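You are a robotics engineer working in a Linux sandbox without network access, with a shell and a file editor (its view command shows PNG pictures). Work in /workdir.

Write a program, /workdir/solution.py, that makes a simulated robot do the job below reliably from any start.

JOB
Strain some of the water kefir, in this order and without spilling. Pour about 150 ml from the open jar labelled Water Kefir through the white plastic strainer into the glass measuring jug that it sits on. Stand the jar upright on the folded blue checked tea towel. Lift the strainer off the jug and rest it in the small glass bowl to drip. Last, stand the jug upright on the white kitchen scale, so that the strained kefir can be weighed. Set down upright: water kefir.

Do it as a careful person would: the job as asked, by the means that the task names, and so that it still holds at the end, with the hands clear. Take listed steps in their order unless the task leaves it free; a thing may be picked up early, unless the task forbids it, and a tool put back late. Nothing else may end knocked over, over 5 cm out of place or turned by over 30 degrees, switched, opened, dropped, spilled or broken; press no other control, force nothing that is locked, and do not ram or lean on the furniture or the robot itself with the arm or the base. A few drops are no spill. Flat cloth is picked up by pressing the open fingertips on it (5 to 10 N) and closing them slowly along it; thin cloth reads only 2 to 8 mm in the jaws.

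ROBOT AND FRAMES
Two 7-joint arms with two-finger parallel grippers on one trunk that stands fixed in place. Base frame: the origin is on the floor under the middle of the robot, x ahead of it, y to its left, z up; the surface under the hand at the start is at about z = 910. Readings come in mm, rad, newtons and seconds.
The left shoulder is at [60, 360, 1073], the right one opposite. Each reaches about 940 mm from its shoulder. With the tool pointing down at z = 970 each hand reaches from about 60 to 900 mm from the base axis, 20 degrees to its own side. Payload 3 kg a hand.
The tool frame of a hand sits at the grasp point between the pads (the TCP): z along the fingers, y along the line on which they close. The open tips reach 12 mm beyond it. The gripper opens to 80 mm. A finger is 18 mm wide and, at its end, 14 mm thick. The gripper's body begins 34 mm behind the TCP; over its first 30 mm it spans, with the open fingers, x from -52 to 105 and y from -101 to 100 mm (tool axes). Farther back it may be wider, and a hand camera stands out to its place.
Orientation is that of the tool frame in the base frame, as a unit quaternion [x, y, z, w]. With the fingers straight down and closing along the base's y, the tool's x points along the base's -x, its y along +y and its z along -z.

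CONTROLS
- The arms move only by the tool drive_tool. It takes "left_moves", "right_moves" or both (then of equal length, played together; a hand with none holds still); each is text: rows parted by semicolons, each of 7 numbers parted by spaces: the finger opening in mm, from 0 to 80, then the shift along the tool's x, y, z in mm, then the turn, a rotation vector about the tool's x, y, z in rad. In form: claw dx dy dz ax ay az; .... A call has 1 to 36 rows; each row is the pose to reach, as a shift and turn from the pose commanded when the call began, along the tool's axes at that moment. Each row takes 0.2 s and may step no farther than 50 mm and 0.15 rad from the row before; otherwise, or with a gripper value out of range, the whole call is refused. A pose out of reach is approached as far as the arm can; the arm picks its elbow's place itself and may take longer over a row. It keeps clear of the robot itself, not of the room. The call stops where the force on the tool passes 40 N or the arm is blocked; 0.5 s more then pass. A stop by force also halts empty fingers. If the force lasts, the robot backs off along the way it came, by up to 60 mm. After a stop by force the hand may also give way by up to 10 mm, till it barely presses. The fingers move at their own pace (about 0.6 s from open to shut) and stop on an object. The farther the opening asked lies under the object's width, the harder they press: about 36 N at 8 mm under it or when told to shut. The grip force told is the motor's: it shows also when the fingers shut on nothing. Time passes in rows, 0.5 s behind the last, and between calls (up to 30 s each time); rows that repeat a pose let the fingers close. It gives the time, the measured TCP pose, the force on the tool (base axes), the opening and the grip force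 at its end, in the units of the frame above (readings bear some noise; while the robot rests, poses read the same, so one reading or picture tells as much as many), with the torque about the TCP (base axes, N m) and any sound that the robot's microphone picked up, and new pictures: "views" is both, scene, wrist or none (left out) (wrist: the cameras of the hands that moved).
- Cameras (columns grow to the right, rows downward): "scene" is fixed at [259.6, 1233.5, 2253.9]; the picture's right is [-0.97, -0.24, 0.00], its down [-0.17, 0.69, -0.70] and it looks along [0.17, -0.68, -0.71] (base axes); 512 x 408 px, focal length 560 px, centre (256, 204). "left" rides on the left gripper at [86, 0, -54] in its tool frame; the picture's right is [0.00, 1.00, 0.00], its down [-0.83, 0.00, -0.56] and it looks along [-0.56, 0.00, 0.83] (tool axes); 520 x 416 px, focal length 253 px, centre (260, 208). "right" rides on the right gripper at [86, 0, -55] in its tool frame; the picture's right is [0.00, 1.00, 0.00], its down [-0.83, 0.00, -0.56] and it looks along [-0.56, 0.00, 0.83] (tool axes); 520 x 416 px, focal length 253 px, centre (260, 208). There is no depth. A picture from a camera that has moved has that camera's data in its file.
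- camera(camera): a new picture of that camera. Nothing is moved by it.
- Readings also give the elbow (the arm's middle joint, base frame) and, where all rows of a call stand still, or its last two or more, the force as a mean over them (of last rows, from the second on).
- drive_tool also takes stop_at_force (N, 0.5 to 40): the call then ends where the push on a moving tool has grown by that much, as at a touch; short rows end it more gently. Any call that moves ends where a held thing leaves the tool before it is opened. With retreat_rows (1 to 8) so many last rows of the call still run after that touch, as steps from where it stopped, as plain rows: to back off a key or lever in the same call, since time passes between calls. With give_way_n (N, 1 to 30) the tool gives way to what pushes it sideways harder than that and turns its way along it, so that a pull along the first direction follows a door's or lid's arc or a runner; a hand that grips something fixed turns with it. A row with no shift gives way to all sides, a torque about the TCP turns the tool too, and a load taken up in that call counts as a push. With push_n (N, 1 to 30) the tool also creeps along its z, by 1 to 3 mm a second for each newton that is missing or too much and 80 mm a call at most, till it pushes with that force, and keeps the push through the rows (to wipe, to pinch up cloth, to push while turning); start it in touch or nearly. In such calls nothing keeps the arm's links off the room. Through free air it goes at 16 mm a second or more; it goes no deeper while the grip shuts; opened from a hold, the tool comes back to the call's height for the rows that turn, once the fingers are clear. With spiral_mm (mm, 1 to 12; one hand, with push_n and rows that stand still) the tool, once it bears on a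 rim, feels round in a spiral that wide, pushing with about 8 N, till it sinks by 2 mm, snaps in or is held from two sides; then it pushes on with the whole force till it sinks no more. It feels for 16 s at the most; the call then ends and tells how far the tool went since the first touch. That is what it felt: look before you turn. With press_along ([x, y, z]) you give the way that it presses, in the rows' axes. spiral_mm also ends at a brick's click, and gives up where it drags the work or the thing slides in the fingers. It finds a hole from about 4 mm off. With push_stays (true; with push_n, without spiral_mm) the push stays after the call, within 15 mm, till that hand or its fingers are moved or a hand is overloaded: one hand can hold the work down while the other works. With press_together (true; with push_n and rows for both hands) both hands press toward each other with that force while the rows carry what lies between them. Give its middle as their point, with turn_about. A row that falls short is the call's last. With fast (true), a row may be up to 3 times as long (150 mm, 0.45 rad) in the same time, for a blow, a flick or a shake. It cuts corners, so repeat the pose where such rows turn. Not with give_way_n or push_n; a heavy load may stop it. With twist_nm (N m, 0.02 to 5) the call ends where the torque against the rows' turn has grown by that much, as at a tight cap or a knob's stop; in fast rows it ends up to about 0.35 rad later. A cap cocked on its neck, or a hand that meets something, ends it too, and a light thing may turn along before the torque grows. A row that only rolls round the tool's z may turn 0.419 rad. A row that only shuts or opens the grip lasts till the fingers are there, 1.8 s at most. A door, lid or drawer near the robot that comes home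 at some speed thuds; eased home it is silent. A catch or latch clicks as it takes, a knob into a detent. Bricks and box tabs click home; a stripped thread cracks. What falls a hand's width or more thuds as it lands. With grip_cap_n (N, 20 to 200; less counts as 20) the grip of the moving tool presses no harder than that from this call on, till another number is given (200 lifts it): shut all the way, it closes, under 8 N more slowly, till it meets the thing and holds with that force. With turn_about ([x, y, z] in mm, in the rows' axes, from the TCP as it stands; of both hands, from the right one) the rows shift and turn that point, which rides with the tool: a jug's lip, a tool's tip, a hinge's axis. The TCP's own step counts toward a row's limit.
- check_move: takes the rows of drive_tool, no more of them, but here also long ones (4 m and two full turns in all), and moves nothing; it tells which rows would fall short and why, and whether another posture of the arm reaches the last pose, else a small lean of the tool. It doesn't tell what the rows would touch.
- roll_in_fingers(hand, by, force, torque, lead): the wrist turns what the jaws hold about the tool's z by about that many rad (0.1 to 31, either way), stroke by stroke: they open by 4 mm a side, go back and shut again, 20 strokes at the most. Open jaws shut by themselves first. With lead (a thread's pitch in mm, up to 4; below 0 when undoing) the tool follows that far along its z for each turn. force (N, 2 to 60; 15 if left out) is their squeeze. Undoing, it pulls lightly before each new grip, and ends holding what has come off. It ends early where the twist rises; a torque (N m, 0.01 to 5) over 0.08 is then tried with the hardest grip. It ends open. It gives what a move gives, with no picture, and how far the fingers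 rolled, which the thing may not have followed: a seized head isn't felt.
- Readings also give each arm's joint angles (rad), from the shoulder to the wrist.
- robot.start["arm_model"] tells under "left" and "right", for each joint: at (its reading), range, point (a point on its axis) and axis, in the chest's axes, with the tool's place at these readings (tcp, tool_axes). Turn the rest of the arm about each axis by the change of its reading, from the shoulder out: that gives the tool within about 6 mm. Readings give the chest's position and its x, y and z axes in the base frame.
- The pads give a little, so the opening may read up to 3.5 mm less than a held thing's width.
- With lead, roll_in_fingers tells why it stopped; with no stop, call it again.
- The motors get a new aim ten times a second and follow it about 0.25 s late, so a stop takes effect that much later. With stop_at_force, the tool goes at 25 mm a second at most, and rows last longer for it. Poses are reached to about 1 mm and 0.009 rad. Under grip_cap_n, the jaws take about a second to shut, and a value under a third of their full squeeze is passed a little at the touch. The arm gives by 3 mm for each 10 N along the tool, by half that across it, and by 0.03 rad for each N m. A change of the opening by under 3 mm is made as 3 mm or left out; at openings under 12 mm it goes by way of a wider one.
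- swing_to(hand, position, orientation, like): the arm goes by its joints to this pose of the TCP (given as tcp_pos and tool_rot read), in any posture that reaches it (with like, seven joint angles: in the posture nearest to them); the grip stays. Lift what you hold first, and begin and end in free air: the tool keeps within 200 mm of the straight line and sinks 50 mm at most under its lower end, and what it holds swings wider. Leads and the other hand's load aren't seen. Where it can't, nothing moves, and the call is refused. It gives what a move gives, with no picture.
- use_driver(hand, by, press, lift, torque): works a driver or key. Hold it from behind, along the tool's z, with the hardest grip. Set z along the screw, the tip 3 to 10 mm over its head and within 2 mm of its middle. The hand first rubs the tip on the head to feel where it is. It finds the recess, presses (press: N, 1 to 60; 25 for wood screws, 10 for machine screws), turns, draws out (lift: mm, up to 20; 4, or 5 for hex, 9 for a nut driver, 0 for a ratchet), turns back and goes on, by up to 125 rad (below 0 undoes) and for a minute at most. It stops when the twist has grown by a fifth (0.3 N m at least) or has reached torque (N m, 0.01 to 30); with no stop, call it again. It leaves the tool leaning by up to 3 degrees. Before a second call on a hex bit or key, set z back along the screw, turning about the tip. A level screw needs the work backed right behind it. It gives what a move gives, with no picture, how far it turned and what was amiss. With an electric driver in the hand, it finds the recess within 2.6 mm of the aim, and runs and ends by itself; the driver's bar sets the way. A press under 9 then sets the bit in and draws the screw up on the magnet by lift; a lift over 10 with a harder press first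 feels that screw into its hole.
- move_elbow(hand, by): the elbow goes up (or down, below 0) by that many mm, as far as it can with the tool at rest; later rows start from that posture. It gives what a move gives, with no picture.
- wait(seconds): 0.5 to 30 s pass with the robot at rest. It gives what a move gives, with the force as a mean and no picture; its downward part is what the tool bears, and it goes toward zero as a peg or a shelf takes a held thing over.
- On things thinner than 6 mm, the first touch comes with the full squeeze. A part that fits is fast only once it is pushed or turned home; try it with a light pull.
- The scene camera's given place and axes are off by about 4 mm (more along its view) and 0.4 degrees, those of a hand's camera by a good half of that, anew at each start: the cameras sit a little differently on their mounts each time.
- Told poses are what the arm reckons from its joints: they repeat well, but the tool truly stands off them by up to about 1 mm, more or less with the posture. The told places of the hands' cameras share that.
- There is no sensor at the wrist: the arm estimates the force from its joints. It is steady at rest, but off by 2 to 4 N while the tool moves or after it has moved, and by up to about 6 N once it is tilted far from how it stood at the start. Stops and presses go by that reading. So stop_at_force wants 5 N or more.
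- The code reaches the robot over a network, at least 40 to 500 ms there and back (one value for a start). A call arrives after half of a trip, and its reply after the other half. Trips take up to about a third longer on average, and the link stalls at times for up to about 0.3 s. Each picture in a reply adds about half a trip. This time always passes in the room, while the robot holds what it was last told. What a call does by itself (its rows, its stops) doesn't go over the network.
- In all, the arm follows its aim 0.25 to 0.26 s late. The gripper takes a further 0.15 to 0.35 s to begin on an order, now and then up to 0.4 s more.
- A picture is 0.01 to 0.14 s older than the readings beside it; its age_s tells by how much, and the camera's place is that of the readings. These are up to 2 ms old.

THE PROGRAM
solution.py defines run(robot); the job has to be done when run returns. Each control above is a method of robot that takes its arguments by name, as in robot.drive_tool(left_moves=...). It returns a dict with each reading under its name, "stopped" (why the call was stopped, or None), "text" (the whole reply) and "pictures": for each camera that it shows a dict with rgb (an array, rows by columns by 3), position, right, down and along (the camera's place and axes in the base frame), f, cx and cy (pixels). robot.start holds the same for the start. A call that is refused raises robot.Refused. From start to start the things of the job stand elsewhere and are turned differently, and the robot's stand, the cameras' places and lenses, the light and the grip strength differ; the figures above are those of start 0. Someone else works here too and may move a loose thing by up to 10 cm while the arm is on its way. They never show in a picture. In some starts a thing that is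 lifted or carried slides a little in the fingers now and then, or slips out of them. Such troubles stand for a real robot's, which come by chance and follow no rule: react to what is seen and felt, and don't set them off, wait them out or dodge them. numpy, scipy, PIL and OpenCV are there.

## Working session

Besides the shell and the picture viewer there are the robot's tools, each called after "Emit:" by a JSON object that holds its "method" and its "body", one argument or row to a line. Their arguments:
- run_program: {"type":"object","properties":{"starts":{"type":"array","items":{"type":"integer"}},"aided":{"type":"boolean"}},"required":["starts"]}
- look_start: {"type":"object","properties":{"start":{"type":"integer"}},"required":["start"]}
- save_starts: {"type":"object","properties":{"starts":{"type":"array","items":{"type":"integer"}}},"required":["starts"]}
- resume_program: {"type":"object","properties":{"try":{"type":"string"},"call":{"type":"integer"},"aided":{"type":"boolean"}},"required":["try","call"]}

Start 0 reads:
t: 0.0
left_tcp_pos: [523.1, 257.5, 1310.7]
left_tool_rot: [0.0, 1.0, 0.0, 0.0]
left_force: [0.0, 0.0, 0.0]
left_wrist_torque: [0.0, 0.0, 0.0]
left_width: 79.9
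left_gripper_force: 0.1
left_joint angles: [0.147, -0.22, 0.061, 1.696, 0.012, 1.665, 0.208]
left_elbow: [71.0, 353.1, 1398.9]
right_tcp_pos: [557.9, -120.7, 1261.6]
right_tool_rot: [0.0, 1.0, 0.0, 0.0]
right_force: [0.0, 0.0, 0.0]
right_wrist_torque: [0.0, 0.0, 0.0]
right_width: 79.9
right_gripper_force: 0.1
right_joint angles: [0.358, -0.009, 0.091, 1.59, 0.0, 1.562, 0.449]
right_elbow: [132.0, -324.9, 1390.2]
chest position: [0.2, 0.0, 1072.9]
chest axes: [[1.0, -0.0002, 0.0], [0.0002, 1.0, 0.0], [0.0, 0.0, 1.0]]
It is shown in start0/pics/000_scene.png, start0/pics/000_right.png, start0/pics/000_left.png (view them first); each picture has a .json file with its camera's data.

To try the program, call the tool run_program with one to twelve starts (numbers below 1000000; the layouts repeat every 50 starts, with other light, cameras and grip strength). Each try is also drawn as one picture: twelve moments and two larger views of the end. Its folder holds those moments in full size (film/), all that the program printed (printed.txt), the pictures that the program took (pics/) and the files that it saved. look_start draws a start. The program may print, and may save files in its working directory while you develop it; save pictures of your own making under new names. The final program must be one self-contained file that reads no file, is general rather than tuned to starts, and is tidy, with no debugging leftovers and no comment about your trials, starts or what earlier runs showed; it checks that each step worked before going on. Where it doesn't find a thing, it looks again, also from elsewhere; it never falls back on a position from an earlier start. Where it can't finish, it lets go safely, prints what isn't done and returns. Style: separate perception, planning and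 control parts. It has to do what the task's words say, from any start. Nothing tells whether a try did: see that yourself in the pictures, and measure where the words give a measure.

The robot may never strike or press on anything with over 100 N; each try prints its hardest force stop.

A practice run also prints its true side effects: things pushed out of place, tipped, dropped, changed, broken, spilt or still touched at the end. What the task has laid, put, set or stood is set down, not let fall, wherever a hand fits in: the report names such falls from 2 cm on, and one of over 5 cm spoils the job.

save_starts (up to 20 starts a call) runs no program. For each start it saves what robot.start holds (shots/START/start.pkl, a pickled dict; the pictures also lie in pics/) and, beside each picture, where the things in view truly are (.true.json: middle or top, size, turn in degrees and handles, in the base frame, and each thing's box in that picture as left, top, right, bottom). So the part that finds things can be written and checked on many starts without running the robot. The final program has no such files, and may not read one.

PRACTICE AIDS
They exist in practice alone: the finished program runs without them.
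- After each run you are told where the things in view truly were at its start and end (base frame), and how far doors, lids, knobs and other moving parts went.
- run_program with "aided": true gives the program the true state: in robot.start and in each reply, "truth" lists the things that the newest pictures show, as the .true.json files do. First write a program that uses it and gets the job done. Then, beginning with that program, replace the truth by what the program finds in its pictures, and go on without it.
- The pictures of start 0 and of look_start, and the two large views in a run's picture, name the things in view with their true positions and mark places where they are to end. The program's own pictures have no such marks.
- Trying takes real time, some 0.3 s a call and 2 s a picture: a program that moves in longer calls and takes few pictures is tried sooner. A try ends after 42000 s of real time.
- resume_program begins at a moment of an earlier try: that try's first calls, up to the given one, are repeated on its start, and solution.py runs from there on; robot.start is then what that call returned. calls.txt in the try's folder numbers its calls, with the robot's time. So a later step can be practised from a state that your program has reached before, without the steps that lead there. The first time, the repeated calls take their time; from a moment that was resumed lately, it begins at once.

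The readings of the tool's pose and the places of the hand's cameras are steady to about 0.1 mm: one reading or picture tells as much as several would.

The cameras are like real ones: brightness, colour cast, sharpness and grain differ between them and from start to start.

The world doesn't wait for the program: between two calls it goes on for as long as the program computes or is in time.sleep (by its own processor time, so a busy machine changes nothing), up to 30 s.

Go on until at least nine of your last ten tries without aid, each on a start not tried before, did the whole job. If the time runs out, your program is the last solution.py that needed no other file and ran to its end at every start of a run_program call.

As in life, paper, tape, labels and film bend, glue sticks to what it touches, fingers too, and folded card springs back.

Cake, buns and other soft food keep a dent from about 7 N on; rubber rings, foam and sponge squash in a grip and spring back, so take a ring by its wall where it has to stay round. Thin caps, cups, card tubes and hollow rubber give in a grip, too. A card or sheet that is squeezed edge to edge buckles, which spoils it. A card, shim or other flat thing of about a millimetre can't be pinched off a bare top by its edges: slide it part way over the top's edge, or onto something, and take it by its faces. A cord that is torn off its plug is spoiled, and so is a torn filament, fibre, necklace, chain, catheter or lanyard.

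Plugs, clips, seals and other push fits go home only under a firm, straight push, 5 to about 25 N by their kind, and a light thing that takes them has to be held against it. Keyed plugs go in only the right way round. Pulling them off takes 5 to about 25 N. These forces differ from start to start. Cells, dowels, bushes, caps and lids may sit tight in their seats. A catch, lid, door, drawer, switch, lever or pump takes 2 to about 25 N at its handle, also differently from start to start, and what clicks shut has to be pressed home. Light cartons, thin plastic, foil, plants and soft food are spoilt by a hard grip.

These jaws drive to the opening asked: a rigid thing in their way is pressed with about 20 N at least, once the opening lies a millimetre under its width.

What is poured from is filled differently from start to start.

```bash
cd /workdir; ls -laR . | head -50; nproc; free -g; python3 -c "import numpy, scipy, cv2, PIL; print(numpy.__version__, scipy.__version__, cv2.__version__, PIL.__version__)"; python3 --version; pip list 2>/dev/null
```

```text
.:
total 16
drwxr-xr-x  4 agent agent 4096 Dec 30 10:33 .
drwxr-xr-x 22 root  root  4096 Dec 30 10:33 ..
drwxr-xr-x  2 agent agent 4096 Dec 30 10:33 pics
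drwxr-xr-x  3 agent agent 4096 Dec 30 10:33 start0

./pics:
total 8
drwxr-xr-x 2 agent agent 4096 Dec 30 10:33 .
drwxr-xr-x 4 agent agent 4096 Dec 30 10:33 ..

./start0:
total 12
drwxr-xr-x 3 agent agent 4096 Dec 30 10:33 .
drwxr-xr-x 4 agent agent 4096 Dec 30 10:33 ..
drwxr-xr-x 2 agent agent 4096 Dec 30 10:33 pics

./start0/pics:
total 1264
drwxr-xr-x 2 agent agent   4096 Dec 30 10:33 .
drwxr-xr-x 3 agent agent   4096 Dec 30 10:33 ..
-rw-r--r-- 1 agent agent    190 Jan  1  1970 000_left.json
-rw-r--r-- 1 agent agent 395135 Jan  1  1970 000_left.png
-rw-r--r-- 1 agent agent    194 Jan  1  1970 000_right.json
-rw-r--r-- 1 agent agent 468625 Jan  1  1970 000_right.png
-rw-r--r-- 1 agent agent    195 Jan  1  1970 000_scene.json
-rw-r--r-- 1 agent agent 405445 Jan  1  1970 000_scene.png
2
               total        used        free      shared  buff/cache   available
Mem:               3           0           3           0           0           3
Swap:              0           0           0
2.3.5 1.16.1 4.12.0 12.3.0
Python 3.13.15
```

View /workdir/start0/pics/000_scene.png

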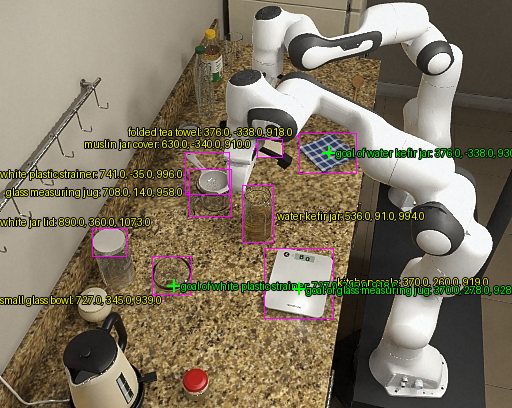

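View /workdir/start0/pics/000_right.png

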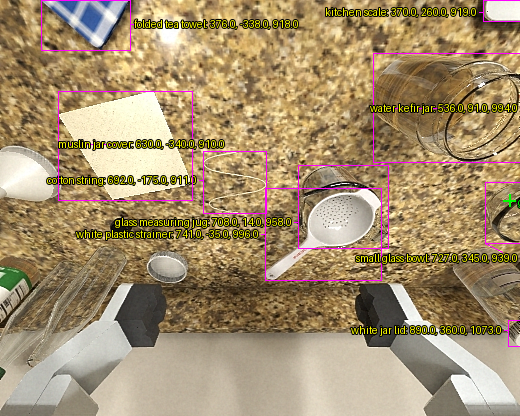

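View /workdir/start0/pics/000_left.png

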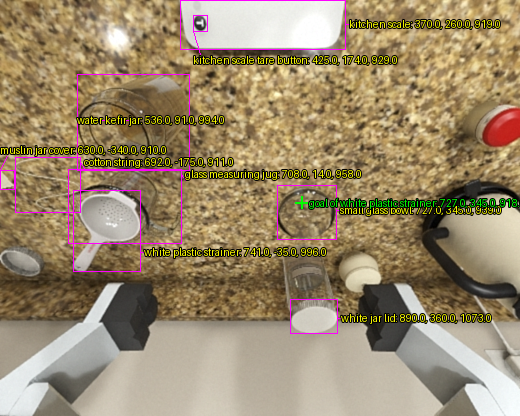

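Emit:
{"method": "save_starts", "body": {
  "starts": [0,1,2,3,4,5,6,7,8,9,10,11,12,13,14,15,16,17,18,19]
}}

```text
shots/0: start.pkl, pics/000_scene.true.json, pics/000_right.true.json, pics/000_left.true.json
shots/1: start.pkl, pics/000_scene.true.json, pics/000_right.true.json, pics/000_left.true.json
shots/2: start.pkl, pics/000_scene.true.json, pics/000_right.true.json, pics/000_left.true.json
shots/3: start.pkl, pics/000_scene.true.json, pics/000_right.true.json, pics/000_left.true.json
shots/4: start.pkl, pics/000_scene.true.json, pics/000_right.true.json, pics/000_left.true.json
shots/5: start.pkl, pics/000_scene.true.json, pics/000_right.true.json, pics/000_left.true.json
shots/6: start.pkl, pics/000_scene.true.json, pics/000_right.true.json, pics/000_left.true.json
shots/7: start.pkl, pics/000_scene.true.json, pics/000_right.true.json, pics/000_left.true.json
shots/8: start.pkl, pics/000_scene.true.json, pics/000_right.true.json, pics/000_left.true.json
shots/9: start.pkl, pics/000_scene.true.json, pics/000_right.true.json, pics/000_left.true.json
shots/10: start.pkl, pics/000_scene.true.json, pics/000_right.true.json, pics/000_left.true.json
shots/11: start.pkl, pics/000_scene.true.json, pics/000_right.true.json, pics/000_left.true.json
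shots/12: start.pkl, pics/000_scene.true.json, pics/000_right.true.json, pics/000_left.true.json
shots/13: start.pkl, pics/000_scene.true.json, pics/000_right.true.json, pics/000_left.true.json
shots/14: start.pkl, pics/000_scene.true.json, pics/000_right.true.json, pics/000_left.true.json
shots/15: start.pkl, pics/000_scene.true.json, pics/000_right.true.json, pics/000_left.true.json
shots/16: start.pkl, pics/000_scene.true.json, pics/000_right.true.json, pics/000_left.true.json
shots/17: start.pkl, pics/000_scene.true.json, pics/000_right.true.json, pics/000_left.true.json
shots/18: start.pkl, pics/000_scene.true.json, pics/000_right.true.json, pics/000_left.true.json
shots/19: start.pkl, pics/000_scene.true.json, pics/000_right.true.json, pics/000_left.true.json
```

```bash
cd /workdir; cat start0/pics/*.json; ls; ls shots shots/0 shots/0/pics
```

```text
{"position": [437.8, 258.0, 1365.7], "right": [0.0015, 1.0, 0.0011], "down": [0.8267, -0.0018, 0.5626], "along": [0.5626, 0.0, -0.8267], "f": 253.3, "cx": 260.0, "cy": 208.0, "age_s": 0.049}{"position": [473.0, -119.4, 1316.6], "right": [0.0025, 1.0, 0.001], "down": [0.8268, -0.0026, 0.5624], "along": [0.5624, -0.0006, -0.8268], "f": 253.3, "cx": 260.0, "cy": 208.0, "age_s": 0.036}{"position": [259.6, 1233.5, 2253.9], "right": [-0.9713, -0.2377, 0.0], "down": [-0.17, 0.6945, -0.6991], "along": [0.1662, -0.6791, -0.715], "f": 560.5, "cx": 256.0, "cy": 204.0, "age_s": 0.056}pics
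shots
start0
shots:
0
1
10
11
12
13
14
15
16
17
18
19
2
3
4
5
6
7
8
9

shots/0:
pics
start.pkl

shots/0/pics:
000_left.json
000_left.png
000_left.true.json
000_right.json
000_right.png
000_right.true.json
000_scene.json
000_scene.png
000_scene.true.json
```

```bash
cd /workdir; cat shots/0/pics/000_scene.true.json; echo; cat shots/0/pics/000_right.true.json; echo; cat shots/0/pics/000_left.true.json; python3 -c "
import pickle
s=pickle.load(open('shots/0/start.pkl','rb'))
for k,v in s.items():
    if k=='pictures':
        for c,p in v.items(): print(c,{a:(b.shape if hasattr(b,'shape') and b.ndim>1 else b) for a,b in p.items()})
    else: print(k,repr(v))
"
```

```text
{"time_s": 0.0, "things": [{"name": "water kefir jar", "centre": [536.0, 91.0, 994.0], "size": [94.0, 94.0, 168.0], "yaw": 87.0, "tilt": 0, "foot_top_z": [910.0, 1078.0], "box": [242, 185, 273, 242]}, {"name": "glass measuring jug", "centre": [708.0, 14.0, 958.0], "size": [181.0, 124.0, 96.0], "yaw": 60.0, "tilt": 0, "foot_top_z": [910.0, 1006.0], "handles": [[751.0, 87.0, 964.0]], "box": [189, 169, 231, 216]}, {"name": "folded tea towel", "centre": [376.0, -338.0, 918.0], "size": [158.0, 164.0, 17.0], "yaw": 136.0, "tilt": 0, "foot_top_z": [909.0, 927.0], "box": [299, 133, 356, 173]}, {"name": "white plastic strainer", "centre": [741.0, -35.0, 996.0], "size": [229.0, 100.0, 36.0], "yaw": -40.0, "tilt": 0, "foot_top_z": [978.0, 1013.0], "handles": [[788.0, -75.0, 1010.0]], "box": [185, 152, 229, 194]}, {"name": "small glass bowl", "centre": [727.0, 345.0, 939.0], "size": [112.0, 109.0, 59.0], "yaw": 108.0, "tilt": 0, "foot_top_z": [910.0, 969.0], "box": [152, 256, 191, 294]}, {"name": "kitchen scale pan", "top": [370.0, 278.0, 928.0], "size": [146.0, 140.0], "yaw": 0.0}, {"name": "cotton string", "centre":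 [692.0, -175.0, 911.0], "corners": [[755.0, -165.0, 911.0], [694.0, -111.0, 911.0], [630.0, -161.0, 911.0], [650.0, -219.0, 911.0]], "top_z": 911.0}, {"name": "kitchen scale tare button", "centre": [425.0, 174.0, 929.0], "handles": [[425.0, 174.0, 931.0]], "moves": "slides", "axis": [0.0, 0.0, -1.0], "now": -0.0, "shut_open": [0.0, 2.0]}, {"name": "kitchen scale", "centre": [370.0, 260.0, 919.0], "size": [170.0, 220.0, 18.0], "yaw": 0.0, "tilt": 0, "foot_top_z": [910.0, 928.0], "box": [264, 248, 333, 318]}, {"name": "muslin jar cover", "centre": [630.0, -340.0, 910.0], "corners": [[725.0, -402.0, 910.0], [692.0, -245.0, 910.0], [535.0, -278.0, 910.0], [568.0, -435.0, 910.0]], "top_z": 910.0, "own_corners": [[535.0, -278.0, 910.0], [568.0, -435.0, 910.0], [725.0, -402.0, 910.0], [692.0, -245.0, 910.0]], "lies_open": 1.0, "box": [257, 139, 282, 157]}, {"name": "white jar lid", "centre": [890.0, 360.0, 1073.0], "size": [86.0, 86.0, 17.0], "yaw": -82.0, "tilt": 0, "foot_top_z": [1064.0, 1081.0], "box": [92, 228, 126, 256]}]}
{"time_s": 0.0, "things": [{"name": "water kefir jar", "centre": [536.0, 91.0, 994.0], "size": [94.0, 94.0, 168.0], "yaw": 87.0, "tilt": 0, "foot_top_z": [910.0, 1078.0], "box": [373, 53, 520, 162]}, {"name": "glass measuring jug", "centre": [708.0, 14.0, 958.0], "size": [181.0, 124.0, 96.0], "yaw": 60.0, "tilt": 0, "foot_top_z": [910.0, 1006.0], "handles": [[751.0, 87.0, 964.0]], "box": [298, 165, 388, 248]}, {"name": "folded tea towel", "centre": [376.0, -338.0, 918.0], "size": [158.0, 164.0, 17.0], "yaw": 136.0, "tilt": 0, "foot_top_z": [909.0, 927.0], "box": [41, 0, 130, 50]}, {"name": "white plastic strainer", "centre": [741.0, -35.0, 996.0], "size": [229.0, 100.0, 36.0], "yaw": -40.0, "tilt": 0, "foot_top_z": [978.0, 1013.0], "handles": [[788.0, -75.0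, 1010.0]], "box": [265, 188, 381, 280]}, {"name": "small glass bowl", "centre": [727.0, 345.0, 939.0], "size": [112.0, 109.0, 59.0], "yaw": 108.0, "tilt": 0, "foot_top_z": [910.0, 969.0], "box": [485, 182, 520, 243]}, {"name": "kitchen scale pan", "top": [370.0, 278.0, 928.0], "size": [146.0, 140.0], "yaw": 0.0}, {"name": "cotton string", "centre": [692.0, -175.0, 911.0], "corners": [[755.0, -165.0, 911.0], [694.0, -111.0, 911.0], [630.0, -161.0, 911.0], [650.0, -219.0, 911.0]], "top_z": 911.0, "box": [203, 151, 266, 213]}, {"name": "kitchen scale tare button", "centre": [425.0, 174.0, 929.0], "handles": [[425.0, 174.0, 931.0]], "moves": "slides", "axis": [0.0, 0.0, -1.0], "now": -0.0, "shut_open": [0.0, 2.0]}, {"name": "kitchen scale", "centre": [370.0, 260.0, 919.0], "size": [170.0, 220.0, 18.0], "yaw": 0.0, "tilt": 0, "foot_top_z": [910.0, 928.0], "box": [483, 0, 520, 21]}, {"name": "muslin jar cover", "centre": [630.0, -340.0, 910.0], "corners": [[725.0, -402.0, 910.0], [692.0, -245.0, 910.0], [535.0, -278.0, 910.0], [568.0, -435.0, 910.0]], "top_z": 910.0, "own_corners": [[535.0, -278.0, 910.0], [568.0, -435.0, 910.0], [725.0, -402.0, 910.0], [692.0, -245.0, 910.0]], "lies_open": 1.0, "box": [58, 91, 192, 200]}, {"name": "white jar lid", "centre": [890.0, 360.0, 1073.0], "size": [86.0, 86.0, 17.0], "yaw": -82.0, "tilt": 0, "foot_top_z": [1064.0, 1081.0], "box": [508, 320, 520, 346]}]}
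{"time_s": 0.0, "things": [{"name": "water kefir jar", "centre": [536.0, 91.0, 994.0], "size": [94.0, 94.0, 168.0], "yaw": 87.0, "tilt": 0, "foot_top_z": [910.0, 1078.0], "box": [77, 74, 189, 170]}, {"name": "glass measuring jug", "centre": [708.0, 14.0, 958.0], "size": [181.0, 124.0, 96.0], "yaw": 60.0, "tilt": 0, "foot_top_z": [910.0, 1006.0], "handles": [[751.0, 87.0, 964.0]], "box": [68, 169, 181, 243]}, {"name": "folded tea towel", "centre": [376.0, -338.0, 918.0], "size": [158.0, 164.0, 17.0], "yaw": 136.0, "tilt": 0, "foot_top_z": [909.0, 927.0]}, {"name": "white plastic strainer", "centre": [741.0, -35.0, 996.0], "size": [229.0, 100.0, 36.0], "yaw": -40.0, "tilt": 0, "foot_top_z": [978.0, 1013.0], "handles": [[788.0, -75.0, 1010.0]], "box": [73, 190, 140, 271]}, {"name": "small glass bowl", "centre": [727.0, 345.0, 939.0], "size": [112.0, 109.0, 59.0], "yaw": 108.0, "tilt": 0, "foot_top_z": [910.0, 969.0], "box": [277, 185, 336, 239]}, {"name": "kitchen scale pan", "top": [370.0, 278.0, 928.0], "size": [146.0, 140.0], "yaw": 0.0}, {"name": "cotton string", "centre": [692.0, -175.0, 911.0], "corners": [[755.0, -165.0, 911.0], [694.0, -111.0, 911.0], [630.0, -161.0, 911.0], [650.0, -219.0, 911.0]], "top_z": 911.0, "box": [15, 157, 80, 212]}, {"name": "kitchen scale tare button", "centre": [425.0, 174.0, 929.0], "handles": [[425.0, 174.0, 931.0]], "moves": "slides", "axis": [0.0, 0.0, -1.0], "now": -0.0, "shut_open": [0.0, 2.0], "box": [193, 15, 207, 31]}, {"name": "kitchen scale", "centre": [370.0, 260.0, 919.0], "size": [170.0, 220.0, 18.0], "yaw": 0.0, "tilt": 0, "foot_top_z": [910.0, 928.0], "box": [180, 0, 345, 49]}, {"name": "muslin jar cover", "centre": [630.0, -340.0, 910.0], "corners": [[725.0, -402.0, 910.0], [692.0, -245.0, 910.0], [535.0, -278.0, 910.0],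 [568.0, -435.0, 910.0]], "top_z": 910.0, "own_corners": [[535.0, -278.0, 910.0], [568.0, -435.0, 910.0], [725.0, -402.0, 910.0], [692.0, -245.0, 910.0]], "lies_open": 1.0, "box": [0, 170, 14, 189]}, {"name": "white jar lid", "centre": [890.0, 360.0, 1073.0], "size": [86.0, 86.0, 17.0], "yaw": -82.0, "tilt": 0, "foot_top_z": [1064.0, 1081.0], "box": [290, 299, 337, 333]}]}stopped None
text 't: 0.0\nleft_tcp_pos: [523.1, 257.5, 1310.7]\nleft_tool_rot: [0.0, 1.0, 0.0, 0.0]\nleft_force: [0.0, 0.0, 0.0]\nleft_wrist_torque: [0.0, 0.0, 0.0]\nleft_width: 79.9\nleft_gripper_force: 0.1\nleft_joint angles: [0.147, -0.22, 0.061, 1.696, 0.012, 1.665, 0.208]\nleft_elbow: [71.0, 353.1, 1398.9]\nright_tcp_pos: [557.9, -120.7, 1261.6]\nright_tool_rot: [0.0, 1.0, 0.0, 0.0]\nright_force: [0.0, 0.0, 0.0]\nright_wrist_torque: [0.0, 0.0, 0.0]\nright_width: 79.9\nright_gripper_force: 0.1\nright_joint angles: [0.358, -0.009, 0.091, 1.59, 0.0, 1.562, 0.449]\nright_elbow: [132.0, -324.9, 1390.2]\nchest position: [0.2, 0.0, 1072.9]\nchest axes: [[1.0, -0.0002, 0.0], [0.0002, 1.0, 0.0], [0.0, 0.0, 1.0]]'
t 0.0
left_tcp_pos [523.1, 257.5, 1310.7]
left_tool_rot [0.0, 1.0, 0.0, 0.0]
left_force [0.0, 0.0, 0.0]
left_wrist_torque [0.0, 0.0, 0.0]
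left_width 79.9
left_gripper_force 0.1
left_joint angles [0.147, -0.22, 0.061, 1.696, 0.012, 1.665, 0.208]
left_elbow [71.0, 353.1, 1398.9]
right_tcp_pos [557.9, -120.7, 1261.6]
right_tool_rot [0.0, 1.0, 0.0, 0.0]
right_force [0.0, 0.0, 0.0]
right_wrist_torque [0.0, 0.0, 0.0]
right_width 79.9
right_gripper_force 0.1
right_joint angles [0.358, -0.009, 0.091, 1.59, 0.0, 1.562, 0.449]
right_elbow [132.0, -324.9, 1390.2]
chest position [0.2, 0.0, 1072.9]
chest axes [[1.0, -0.0002, 0.0], [0.0002, 1.0, 0.0], [0.0, 0.0, 1.0]]
scene {'position': array([ 259.6, 1233.5, 2253.9]), 'right': array([-0.9713, -0.2377,  0.    ]), 'down': array([-0.17  ,  0.6945, -0.6991]), 'along': array([ 0.1662, -0.6791, -0.715 ]), 'f': 560.5, 'cx': 256.0, 'cy': 204.0, 'age_s': 0.056, 'rgb': (408, 512, 3)}
right {'position': array([ 473. , -119.4, 1316.6]), 'right': array([0.0025, 1.    , 0.001 ]), 'down': array([ 0.8268, -0.0026,  0.5624]), 'along': array([ 5.624e-01, -6.000e-04, -8.268e-01]), 'f': 253.3, 'cx': 260.0, 'cy': 208.0, 'age_s': 0.036, 'rgb': (416, 520, 3)}
left {'position': array([ 437.8,  258. , 1365.7]), 'right': array([0.0015, 1.    , 0.0011]), 'down': array([ 0.8267, -0.0018,  0.5626]), 'along': array([ 0.5626,  0.    , -0.8267]), 'f': 253.3, 'cx': 260.0, 'cy': 208.0, 'age_s': 0.049, 'rgb': (416, 520, 3)}
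arm_model {'left': {'at': [0.14608, -0.22044, 0.06021, 1.69663, 0.01274, 1.66435, 0.207], 'range': [[-2.86234, 2.86234], [-1.72788, 1.72788], [-2.86234, 2.86234], [0.10472, 3.03687], [-2.86234, 2.86234], [-0.57596, 3.12414], [-3.64774, 2.07694]], 'point': [[60.0, 360.0, 0.0], [60.0, 360.0, 0.0], [-8.3, 370.1, 308.4], [70.4, 353.4, 326.4], [436.8, 275.7, 444.6], [436.8, 275.7, 444.6], [523.0, 257.7, 337.7]], 'axis': [[0.0, 0.0, -1.0], [0.1456, 0.9893, 0.0], [0.2163, -0.0318, -0.9758], [0.2035, 0.979, 0.0132], [-0.9745, 0.2038, -0.0941], [0.2047, 0.9788, 0.0004], [-0.0007, -0.0003, 1.0]], 'slides': [False, False, False, False, False, False, False], 'tcp': [523.1, 257.7, 237.7], 'tool_axes': [[-1.0, -0.0009, -0.0007], [-0.0009, 1.0, 0.0003], [0.0007, 0.0003, -1.0]]}, 'right': {'at': [0.35779, -0.00942, 0.09023, 1.5893, 0.0007, 1.5612, 0.4482], 'range': [[-2.86234, 2.86234], [-1.72788, 1.72788], [-2.86234, 2.86234], [0.10472, 3.03687], [-2.86234, 2.86234], [-0.57596, 3.12414], [-3.64774, 2.07694]], 'point': [[60.0, -360.0, 0.0], [60.0, -360.0, 0.0], [57.2, -361.0, 316.0], [131.6, -325.3, 316.8], [478.3, -158.6, 395.7], [478.3, -158.6, 395.7], [557.7, -120.5, 288.7]], 'axis': [[0.0, 0.0, 1.0], [-0.3501, 0.9367, 0.0], [-0.0088, -0.0033, 1.0], [-0.4332, 0.9013, -0.0008], [0.9013, 0.4331, -0.0092], [-0.4332, 0.9013, -0.0001], [0.0003, 0.0, -1.0]], 'slides': [False, False, False, False, False, False, False], 'tcp': [557.7, -120.5, 188.7], 'tool_axes': [[-1.0, 0.0002, -0.0003], [0.0002, 1.0, 0.0], [0.0003, 0.0, -1.0]]}}
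```

Emit:
{"method": "save_starts", "body": {
  "starts": [20,21,22,23,24,25,26,27,28,29]
}}

```text
shots/20: start.pkl, pics/000_scene.true.json, pics/000_right.true.json, pics/000_left.true.json
shots/21: start.pkl, pics/000_scene.true.json, pics/000_right.true.json, pics/000_left.true.json
shots/22: start.pkl, pics/000_scene.true.json, pics/000_right.true.json, pics/000_left.true.json
shots/23: start.pkl, pics/000_scene.true.json, pics/000_right.true.json, pics/000_left.true.json
shots/24: start.pkl, pics/000_scene.true.json, pics/000_right.true.json, pics/000_left.true.json
shots/25: start.pkl, pics/000_scene.true.json, pics/000_right.true.json, pics/000_left.true.json
shots/26: start.pkl, pics/000_scene.true.json, pics/000_right.true.json, pics/000_left.true.json
shots/27: start.pkl, pics/000_scene.true.json, pics/000_right.true.json, pics/000_left.true.json
shots/28: start.pkl, pics/000_scene.true.json, pics/000_right.true.json, pics/000_left.true.json
shots/29: start.pkl, pics/000_scene.true.json, pics/000_right.true.json, pics/000_left.true.json
```

```bash
cd /workdir; mkdir -p dev; cat > dev/table.py <<'E'
import json,glob,pickle,os
for s in sorted(int(x) for x in os.listdir('shots')):
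    th={}
    for c in ['scene','left','right']:
        for t in json.load(open(f'shots/{s}/pics/000_{c}.true.json'))['things']: th.setdefault(t['name'],t)
    st=pickle.load(open(f'shots/{s}/start.pkl','rb'))
    print('==',s,'L',st['left_tcp_pos'],'R',st['right_tcp_pos'],'chest',st['chest position'],st['chest axes'][0],'scene',st['scene']['position'],st['scene']['f'],st['left']['f'],st['right']['f'])
    for n in ['water kefir jar','glass measuring jug','white plastic strainer','small glass bowl','folded tea towel','kitchen scale']:
        t=th.get(n)
        if t: print('   ',n,t['centre'],t['size'],t['yaw'],t['tilt'],t['foot_top_z'],t.get('handles',''))
    print('   others',[(n,t.get('centre')) for n,t in th.items() if n not in ['water kefir jar','glass measuring jug','white plastic strainer','small glass bowl','folded tea towel','kitchen scale','kitchen scale pan','kitchen scale tare button']])
E
python3 dev/table.py | head -100
```

```text
Traceback (most recent call last):
  File "/workdir/dev/table.py", line 7, in <module>
    print('==',s,'L',st['left_tcp_pos'],'R',st['right_tcp_pos'],'chest',st['chest position'],st['chest axes'][0],'scene',st['scene']['position'],st['scene']['f'],st['left']['f'],st['right']['f'])
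                                                                                                                         ~~^^^^^^^^^
KeyError: 'scene'
```

```bash
cd /workdir; sed -i "s/st\['scene'\]/st['pictures']['scene']/g; s/st\['left'\]/st['pictures']['left']/g; s/st\['right'\]/st['pictures']['right']/g" dev/table.py; python3 dev/table.py | head -100
```

```text
== 0 L [523.1, 257.5, 1310.7] R [557.9, -120.7, 1261.6] chest [0.2, 0.0, 1072.9] [1.0, -0.0002, 0.0] scene [ 259.6 1233.5 2253.9] 560.5 253.3 253.3
    water kefir jar [536.0, 91.0, 994.0] [94.0, 94.0, 168.0] 87.0 0 [910.0, 1078.0] 
    glass measuring jug [708.0, 14.0, 958.0] [181.0, 124.0, 96.0] 60.0 0 [910.0, 1006.0] [[751.0, 87.0, 964.0]]
    white plastic strainer [741.0, -35.0, 996.0] [229.0, 100.0, 36.0] -40.0 0 [978.0, 1013.0] [[788.0, -75.0, 1010.0]]
    small glass bowl [727.0, 345.0, 939.0] [112.0, 109.0, 59.0] 108.0 0 [910.0, 969.0] 
    folded tea towel [376.0, -338.0, 918.0] [158.0, 164.0, 17.0] 136.0 0 [909.0, 927.0] 
    kitchen scale [370.0, 260.0, 919.0] [170.0, 220.0, 18.0] 0.0 0 [910.0, 928.0] 
   others [('cotton string', [692.0, -175.0, 911.0]), ('muslin jar cover', [630.0, -340.0, 910.0]), ('white jar lid', [890.0, 360.0, 1073.0])]
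== 1 L [585.2, 293.9, 1242.1] R [592.6, -227.4, 1258.3] chest [0.0, -0.3, 1072.9] [1.0, -0.0002, 0.0] scene [ 563.7 -899.2 1613.5] 368.4 253.3 253.3
    water kefir jar [523.0, -176.0, 994.0] [94.0, 94.0, 168.0] -126.0 0 [910.0, 1078.0] 
    glass measuring jug [808.0, -86.0, 958.0] [181.0, 124.0, 96.0] 60.0 0 [910.0, 1006.0] [[850.0, -13.0, 964.0]]
    white plastic strainer [841.0, -135.0, 996.0] [229.0, 100.0, 36.0] -40.0 0 [978.0, 1013.0] [[888.0, -175.0, 1010.0]]
    small glass bowl [778.0, 347.0, 939.0] [112.0, 109.0, 59.0] 93.0 0 [910.0, 969.0] 
    folded tea towel [444.0, -416.0, 918.0] [158.0, 164.0, 17.0] -49.0 0 [909.0, 927.0] 
    kitchen scale [470.0, 160.0, 919.0] [170.0, 220.0, 18.0] 0.0 0 [910.0, 928.0] 
   others [('dial', [660.0, 540.0, 958.0]), ('cotton string', [792.0, -275.0, 911.0]), ('kitchen timer', [660.0, 540.0, 927.0]), ('muslin jar cover', [730.0, -440.0, 910.0]), ('kettle switch', [774.0, 552.0, 948.0]), ('kettle lid', [871.0, 604.0, 1125.0]), ('white jar lid', [990.0, 260.0, 1073.0])]
== 2 L [532.3, 228.4, 1267.4] R [539.1, -222.8, 1258.0] chest [-0.1, 0.3, 1073.1] [1.0, -0.0002, 0.0] scene [ 835.1  554.  1784. ] 438.4 253.3 253.3
    water kefir jar [637.0, -128.0, 994.0] [94.0, 94.0, 168.0] 87.0 0 [910.0, 1078.0] 
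    glass measuring jug [808.0, -86.0, 958.0] [181.0, 124.0, 96.0] 60.0 0 [910.0, 1006.0] [[850.0, -13.0, 964.0]]
    white plastic strainer [841.0, -135.0, 996.0] [229.0, 100.0, 36.0] -40.0 0 [978.0, 1013.0] [[888.0, -175.0, 1010.0]]
    small glass bowl [724.0, 284.0, 939.0] [112.0, 109.0, 59.0] -120.0 0 [910.0, 969.0] 
    folded tea towel [502.0, -422.0, 918.0] [158.0, 164.0, 17.0] 113.0 0 [909.0, 927.0] 
    kitchen scale [470.0, 160.0, 919.0] [170.0, 220.0, 18.0] 0.0 0 [910.0, 928.0] 
   others [('cotton string', [792.0, -275.0, 911.0])]
== 3 L [426.1, 337.0, 1240.4] R [481.4, -58.8, 1315.8] chest [-0.1, -0.0, 1073.1] [1.0, -0.0002, 0.0] scene [ 748.2  549.4 1898. ] 493.8 253.3 253.3
    water kefir jar [563.0, 189.0, 994.0] [94.0, 94.0, 168.0] -93.0 0 [910.0, 1078.0] 
    glass measuring jug [708.0, 14.0, 958.0] [181.0, 124.0, 96.0] 60.0 0 [910.0, 1006.0] [[751.0, 87.0, 964.0]]
    white plastic strainer [741.0, -35.0, 996.0] [229.0, 100.0, 36.0] -40.0 0 [978.0, 1013.0] [[788.0, -75.0, 1010.0]]
    small glass bowl [578.0, 407.0, 939.0] [112.0, 109.0, 59.0] 176.0 0 [910.0, 969.0] 
    folded tea towel [315.0, -265.0, 918.0] [158.0, 164.0, 17.0] 28.0 0 [909.0, 927.0] 
    kitchen scale [370.0, 260.0, 919.0] [170.0, 220.0, 18.0] 0.0 0 [910.0, 928.0] 
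   others [('dial', [560.0, 640.0, 958.0])]
== 4 L [545.7, 305.4, 1279.8] R [524.3, -152.4, 1242.0] chest [0.0, -0.1, 1072.9] [1.0, 0.0, 0.0] scene [ 840.4 -585.2 1701.1] 428.8 253.3 253.3
    water kefir jar [396.0, 27.0, 994.0] [94.0, 94.0, 168.0] 76.0 0 [910.0, 1078.0] 
    glass measuring jug [708.0, -36.0, 958.0] [181.0, 124.0, 96.0] 60.0 0 [910.0, 1006.0] [[751.0, 37.0, 964.0]]
    white plastic strainer [741.0, -85.0, 996.0] [229.0, 100.0, 36.0] -40.0 0 [978.0, 1013.0] [[788.0, -125.0, 1010.0]]
    small glass bowl [601.0, 336.0, 939.0] [112.0, 109.0, 59.0] -132.0 0 [910.0, 969.0] 
    folded tea towel [330.0, -243.0, 918.0] [158.0, 164.0, 17.0] 156.0 0 [909.0, 927.0] 
    kitchen scale [370.0, 210.0, 919.0] [170.0, 220.0, 18.0] 0.0 0 [910.0, 928.0] 
   others [('cotton string', [692.0, -224.0, 911.0]), ('white jar lid', [890.0, 310.0, 1073.0]), ('muslin jar cover', [630.0, -390.0, 910.0]), ('dial', [560.0, 590.0, 958.0]), ('kettle lid', [771.0, 655.0, 1125.0])]
== 5 L [442.7, 307.0, 1255.6] R [562.9, -112.0, 1275.7] chest [-0.0, -0.1, 1073.0] [1.0, 0.0, 0.0] scene [  494.  -1140.   2297.1] 560.5 253.3 253.3
    water kefir jar [328.0, -34.0, 994.0] [94.0, 94.0, 168.0] 39.0 0 [910.0, 1078.0] 
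    glass measuring jug [658.0, -36.0, 958.0] [181.0, 124.0, 96.0] 60.0 0 [910.0, 1006.0] [[701.0, 37.0, 964.0]]
    white plastic strainer [691.0, -85.0, 996.0] [229.0, 100.0, 36.0] -40.0 0 [978.0, 1013.0] [[738.0, -125.0, 1010.0]]
    small glass bowl [663.0, 389.0, 939.0] [112.0, 109.0, 59.0] 32.0 0 [910.0, 969.0] 
    folded tea towel [367.0, -238.0, 918.0] [158.0, 164.0, 17.0] 22.0 0 [909.0, 927.0] 
    kitchen scale [320.0, 210.0, 919.0] [170.0, 220.0, 18.0] 0.0 0 [910.0, 928.0] 
   others [('cotton string', [642.0, -224.0, 911.0]), ('dial', [510.0, 590.0, 958.0]), ('white jar lid', [840.0, 310.0, 1073.0]), ('kitchen timer', [510.0, 590.0, 927.0])]
== 6 L [453.1, 325.1, 1326.5] R [555.2, -74.8, 1242.2] chest [0.1, 0.1, 1073.1] [1.0, -0.0002, 0.0] scene [ 337.9  819.  1618. ] 445.6 253.3 253.3
    water kefir jar [436.0, 45.0, 994.0] [94.0, 94.0, 168.0] 103.0 0 [910.0, 1078.0] 
    glass measuring jug [658.0, 14.0, 958.0] [181.0, 124.0, 96.0] 60.0 0 [910.0, 1006.0] [[701.0, 87.0, 964.0]]
    white plastic strainer [691.0, -35.0, 996.0] [229.0, 100.0, 36.0] -40.0 0 [978.0, 1013.0] [[738.0, -75.0, 1010.0]]
    small glass bowl [556.0, 342.0, 939.0] [112.0, 109.0, 59.0] -106.0 0 [910.0, 969.0] 
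    folded tea towel [279.0, -199.0, 918.0] [158.0, 164.0, 17.0] 78.0 0 [909.0, 927.0] 
    kitchen scale [320.0, 260.0, 919.0] [170.0, 220.0, 18.0] 0.0 0 [910.0, 928.0] 
   others [('cotton string', [642.0, -175.0, 911.0]), ('muslin jar cover', [580.0, -340.0, 910.0])]
== 7 L [529.1, 301.1, 1314.8] R [575.0, -129.2, 1262.5] chest [-0.0, 0.0, 1072.9] [1.0, -0.0002, 0.0] scene [ 589.4  570.5 1921.7] 420.8 253.3 253.3
    water kefir jar [584.0, 209.0, 994.0] [94.0, 94.0, 168.0] 149.0 0 [910.0, 1078.0] 
    glass measuring jug [708.0, 14.0, 958.0] [181.0, 124.0, 96.0] 60.0 0 [910.0, 1006.0] [[751.0, 87.0, 964.0]]
    white plastic strainer [741.0, -35.0, 996.0] [229.0, 100.0, 36.0] -40.0 0 [978.0, 1013.0] [[788.0, -75.0, 1010.0]]
    small glass bowl [665.0, 427.0, 939.0] [112.0, 109.0, 59.0] 90.0 0 [910.0, 969.0] 
    folded tea towel [366.0, -360.0, 918.0] [158.0, 164.0, 17.0] 48.0 0 [909.0, 927.0] 
    kitchen scale [370.0, 260.0, 919.0] [170.0, 220.0, 18.0] 0.0 0 [910.0, 928.0] 
   others [('cotton string', [692.0, -175.0, 911.0]), ('muslin jar cover', [630.0, -340.0, 910.0]), ('white jar lid', [890.0, 360.0, 1073.0])]
== 8 L [436.4, 308.9, 1278.6] R [563.1, -102.2, 1250.1] chest [-0.1, -0.2, 1072.7] [1.0, 0.0, 0.0] scene [ 700.   724.  1702.9] 460.7 253.3 253.3
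    water kefir jar [360.0, -33.0, 994.0] [94.0, 94.0, 168.0] -162.0 0 [910.0, 1078.0] 
    glass measuring jug [658.0, -36.0, 958.0] [181.0, 124.0, 96.0] 60.0 0 [910.0, 1006.0] [[701.0, 37.0, 964.0]]
    white plastic strainer [691.0, -85.0, 996.0] [229.0, 100.0, 36.0] -40.0 0 [978.0, 1013.0] [[738.0, -125.0, 1010.0]]
    small glass bowl [542.0, 363.0, 939.0] [112.0, 109.0, 59.0] -83.0 0 [910.0, 969.0] 
    folded tea towel [268.0, -223.0, 918.0] [158.0, 164.0, 17.0] -98.0 0 [909.0, 927.0] 
    kitchen scale [320.0, 210.0, 919.0] [170.0, 220.0, 18.0] 0.0 0 [910.0, 928.0] 
   others [('cotton string', [642.0, -224.0, 911.0]), ('dial', [510.0, 590.0, 958.0]), ('muslin jar cover', [580.0, -390.0, 910.0])]
== 9 L [592.7, 342.3, 1245.6] R [449.3, -183.1, 1274.9] chest [0.0, -0.0, 1073.2] [1.0, -0.0002, 0.0] scene [ 877.4 -559.8 1836.4] 424.7 253.3 253.3
    water kefir jar [329.0, -130.0, 994.0] [94.0, 94.0, 168.0] 132.0 0 [910.0, 1078.0] 
    glass measuring jug [708.0, -36.0, 958.0] [181.0, 124.0, 96.0] 60.0 0 [910.0, 1006.0] [[751.0, 37.0, 964.0]]
    white plastic strainer [741.0, -85.0, 996.0] [229.0, 100.0, 36.0] -40.0 0 [978.0, 1013.0] [[788.0, -125.0, 1010.0]]
    small glass bowl [699.0, 393.0, 939.0] [112.0, 109.0, 59.0] 20.0 0 [910.0, 969.0] 
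    folded tea towel [352.0, -383.0, 918.0] [158.0, 164.0, 17.0] -66.0 0 [909.0, 927.0] 
    kitchen scale [370.0, 210.0, 919.0] [170.0, 220.0, 18.0] 0.0 0 [910.0, 928.0] 
   others [('white jar lid', [890.0, 310.0, 1073.0]), ('kettle lid', [771.0, 654.0, 1125.0]), ('dial', [560.0, 590.0, 958.0]), ('sugar water jar', [890.0, 310.0, 994.0]), ('kettle switch', [674.0, 602.0, 948.0]), ('kitchen timer', [560.0, 590.0, 927.0]), ('sugar bowl lid', [900.0, 440.0, 986.0]), ('kettle', [770.0, 626.0, 1024.0])]
== 10 L [423.5, 344.7, 1316.5] R [473.7, -104.8, 1293.9] chest [-0.0, -0.1, 1073.1] [1.0, -0.0002, 0.0] scene [ 742.  785. 1758.] 419.3 253.3 253.3
    water kefir jar [663.0, 240.0, 994.0] [94.0, 94.0, 168.0] 92.0 0 [910.0, 1078.0] 
    glass measuring jug [758.0, 64.0, 958.0] [181.0, 124.0, 96.0] 60.0 0 [910.0, 1006.0] [[801.0, 137.0, 964.0]]
    white plastic strainer [791.0, 15.0, 996.0] [229.0, 100.0, 36.0] -40.0 0 [978.0, 1013.0] [[838.0, -25.0, 1010.0]]
    small glass bowl [759.0, 410.0, 939.0] [112.0, 109.0, 59.0] 43.0 0 [910.0, 969.0] 
    folded tea towel [373.0, -67.0, 918.0] [158.0, 164.0, 17.0] -157.0 0 [909.0, 927.0] 
    kitchen scale [420.0, 310.0, 919.0] [170.0, 220.0, 18.0] 0.0 0 [910.0, 928.0] 
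   others []
== 11 L [520.5, 140.4, 1241.8] R [518.5, -304.7, 1319.1] chest [0.0, 0.1, 1072.9] [1.0, 0.0, 0.0] scene [ 480.9 -861.  1692. ] 430.5 253.3 253.3
    water kefir jar [397.0, -164.0, 994.0] [94.0, 94.0, 168.0] -73.0 0 [910.0, 1078.0] 
    glass measuring jug [708.0, -86.0, 958.0] [181.0, 124.0, 96.0] 60.0 0 [910.0, 1006.0] [[751.0, -13.0, 964.0]]
    white plastic strainer [741.0, -135.0, 996.0] [229.0, 100.0, 36.0] -40.0 0 [978.0, 1013.0] [[788.0, -175.0, 1010.0]]
    small glass bowl [714.0, 154.0, 939.0] [112.0, 109.0, 59.0] 149.0 0 [910.0, 969.0] 
    folded tea towel [350.0, -361.0, 918.0] [158.0, 164.0, 17.0] -178.0 0 [909.0, 927.0] 
    kitchen scale [370.0, 160.0, 919.0] [170.0, 220.0, 18.0] 0.0 0 [910.0, 928.0] 
   others [('white jar lid', [890.0, 260.0, 1073.0]), ('cotton string', [692.0, -274.0, 911.0]), ('muslin jar cover', [630.0, -440.0, 910.0])]
== 12 L [590.2, 246.4, 1313.0] R [465.5, -135.6, 1294.5] chest [-0.1, -0.0, 1073.1] [1.0, 0.0, 0.0] scene [ 924.8 -731.  2113.4] 560.5 253.3 253.3
    water kefir jar [571.0, -125.0, 994.0] [94.0, 94.0, 168.0] -61.0 0 [910.0, 1078.0] 
    glass measuring jug [758.0, -36.0, 958.0] [181.0, 124.0, 96.0] 60.0 0 [910.0, 1006.0] [[801.0, 37.0, 964.0]]
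    white plastic strainer [791.0, -85.0, 996.0] [229.0, 100.0, 36.0] -40.0 0 [978.0, 1013.0] [[838.0, -125.0, 1010.0]]Traceback (most recent call last):
  File "/workdir/dev/table.py", line 7, in <module>
    print('==',s,'L',st['left_tcp_pos'],'R',st['right_tcp_pos'],'chest',st['chest position'],st['chest axes'][0],'scene',st['pictures']['scene']['position'],st['pictures']['scene']['f'],st['pictures']['left']['f'],st['pictures']['right']['f'])
    ~~~~~^^^^^^^^^^^^^^^^^^^^^^^^^^^^^^^^^^^^^^^^^^^^^^^^^^^^^^^^^^^^^^^^^^^^^^^^^^^^^^^^^^^^^^^^^^^^^^^^^^^^^^^^^^^^^^^^^^^^^^^^^^^^^^^^^^^^^^^^^^^^^^^^^^^^^^^^^^^^^^^^^^^^^^^^^^^^^^^^^^^^^^^^^^^^^^^^^^^^^^^^^^^^^^^^^^^^^^^^^^^^^^^^^^^^^^^^^^
BrokenPipeError: [Errno 32] Broken pipe
```

```bash
cd /workdir; cat > dev/table2.py <<'E'
import json,glob,pickle,os
import numpy as np
for s in sorted(int(x) for x in os.listdir('shots')):
    th={}
    for c in ['scene','left','right']:
        for t in json.load(open(f'shots/{s}/pics/000_{c}.true.json'))['things']: th.setdefault(t['name'],t)
    st=pickle.load(open(f'shots/{s}/start.pkl','rb'))
    g=lambda n:(tuple(int(v) for v in th[n]['centre'][:2])+(int(th[n]['yaw']),)) if n in th else None
    print(s,'jar',g('water kefir jar'),'jug',g('glass measuring jug'),'str',g('white plastic strainer'),'bowl',g('small glass bowl'),'towel',g('folded tea towel'),'scale',g('kitchen scale'))
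E
python3 dev/table2.py
python3 -c "
from PIL import Image
for c in ['left','right','scene']:
    im=Image.open(f'shots/0/pics/000_{c}.png'); im.resize((im.width*2,im.height*2),Image.LANCZOS).save(f'/tmp/{c}.png')
"
```

```text
0 jar (536, 91, 87) jug (708, 14, 60) str (741, -35, -40) bowl (727, 345, 108) towel (376, -338, 136) scale (370, 260, 0)
1 jar (523, -176, -126) jug (808, -86, 60) str (841, -135, -40) bowl (778, 347, 93) towel (444, -416, -49) scale (470, 160, 0)
2 jar (637, -128, 87) jug (808, -86, 60) str (841, -135, -40) bowl (724, 284, -120) towel (502, -422, 113) scale (470, 160, 0)
3 jar (563, 189, -93) jug (708, 14, 60) str (741, -35, -40) bowl (578, 407, 176) towel (315, -265, 28) scale (370, 260, 0)
4 jar (396, 27, 76) jug (708, -36, 60) str (741, -85, -40) bowl (601, 336, -132) towel (330, -243, 156) scale (370, 210, 0)
5 jar (328, -34, 39) jug (658, -36, 60) str (691, -85, -40) bowl (663, 389, 32) towel (367, -238, 22) scale (320, 210, 0)
6 jar (436, 45, 103) jug (658, 14, 60) str (691, -35, -40) bowl (556, 342, -106) towel (279, -199, 78) scale (320, 260, 0)
7 jar (584, 209, 149) jug (708, 14, 60) str (741, -35, -40) bowl (665, 427, 90) towel (366, -360, 48) scale (370, 260, 0)
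8 jar (360, -33, -162) jug (658, -36, 60) str (691, -85, -40) bowl (542, 363, -83) towel (268, -223, -98) scale (320, 210, 0)
9 jar (329, -130, 132) jug (708, -36, 60) str (741, -85, -40) bowl (699, 393, 20) towel (352, -383, -66) scale (370, 210, 0)
10 jar (663, 240, 92) jug (758, 64, 60) str (791, 15, -40) bowl (759, 410, 43) towel (373, -67, -157) scale (420, 310, 0)
11 jar (397, -164, -73) jug (708, -86, 60) str (741, -135, -40) bowl (714, 154, 149) towel (350, -361, -178) scale (370, 160, 0)
12 jar (571, -125, -61) jug (758, -36, 60) str (791, -85, -40) bowl (596, 253, -102) towel (378, -293, -80) scale (420, 210, 0)
13 jar (363, -19, 22) jug (758, 14, 60) str (791, -35, -40) bowl (585, 347, -77) towel (392, -334, -151) scale (420, 260, 0)
14 jar (345, -16, 66) jug (758, -36, 60) str (791, -85, -40) bowl (682, 427, 100) towel (441, -293, -174) scale (420, 210, 0)
15 jar (507, 41, -25) jug (708, 14, 60) str (741, -35, -40) bowl (699, 448, 92) towel (335, -365, -77) scale (370, 260, 0)
16 jar (450, -109, 86) jug (658, 14, 60) str (691, -35, -40) bowl (521, 338, -36) towel (287, -298, 114) scale (320, 260, 0)
17 jar (529, -93, -12) jug (758, 14, 60) str (791, -35, -40) bowl (665, 470, 14) towel (369, -313, 172) scale (420, 260, 0)
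18 jar (390, -131, -39) jug (758, -36, 60) str (791, -85, -40) bowl (668, 409, 122) towel (400, -339, -77) scale (420, 210, 0)
19 jar (352, -48, -29) jug (708, 64, 60) str (741, 15, -40) bowl (687, 435, 25) towel (358, -296, 89) scale (370, 310, 0)
20 jar (287, 54, -65) jug (658, 14, 60) str (691, -35, -40) bowl (539, 433, 127) towel (366, -400, 111) scale None
21 jar (458, -83, -50) jug (708, 14, 60) str (741, -35, -40) bowl (654, 470, 99) towel (399, -340, 70) scale (370, 260, 0)
22 jar (471, 6, 107) jug (708, -36, 60) str (741, -85, -40) bowl (582, 426, -84) towel (365, -285, 28) scale (370, 210, 0)
23 jar (344, -26, 157) jug (758, -36, 60) str (791, -85, -40) bowl (671, 255, 138) towel (370, -473, -169) scale (420, 210, 0)
24 jar (420, 64, 146) jug (658, 64, 60) str (691, 15, -40) bowl (648, 373, 79) towel (325, -168, 61) scale (320, 310, 0)
25 jar (360, -85, -159) jug (708, 14, 60) str (741, -35, -40) bowl (547, 325, 138) towel (377, -346, -27) scale None
26 jar (251, 66, -135) jug (658, 14, 60) str (691, -35, -40) bowl (659, 347, 78) towel (329, -228, 5) scale None
27 jar (404, -75, -73) jug (708, -86, 60) str (741, -135, -40) bowl (732, 220, -30) towel (377, -296, -110) scale (370, 160, 0)
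28 jar (379, 111, -138) jug (658, 64, 60) str (691, 15, -40) bowl (510, 336, -75) towel (352, -113, 121) scale (320, 310, 0)
29 jar (292, -61, -63) jug (708, 14, 60) str (741, -35, -40) bowl (613, 366, 33) towel (346, -289, 169) scale (370, 260, 0)
```

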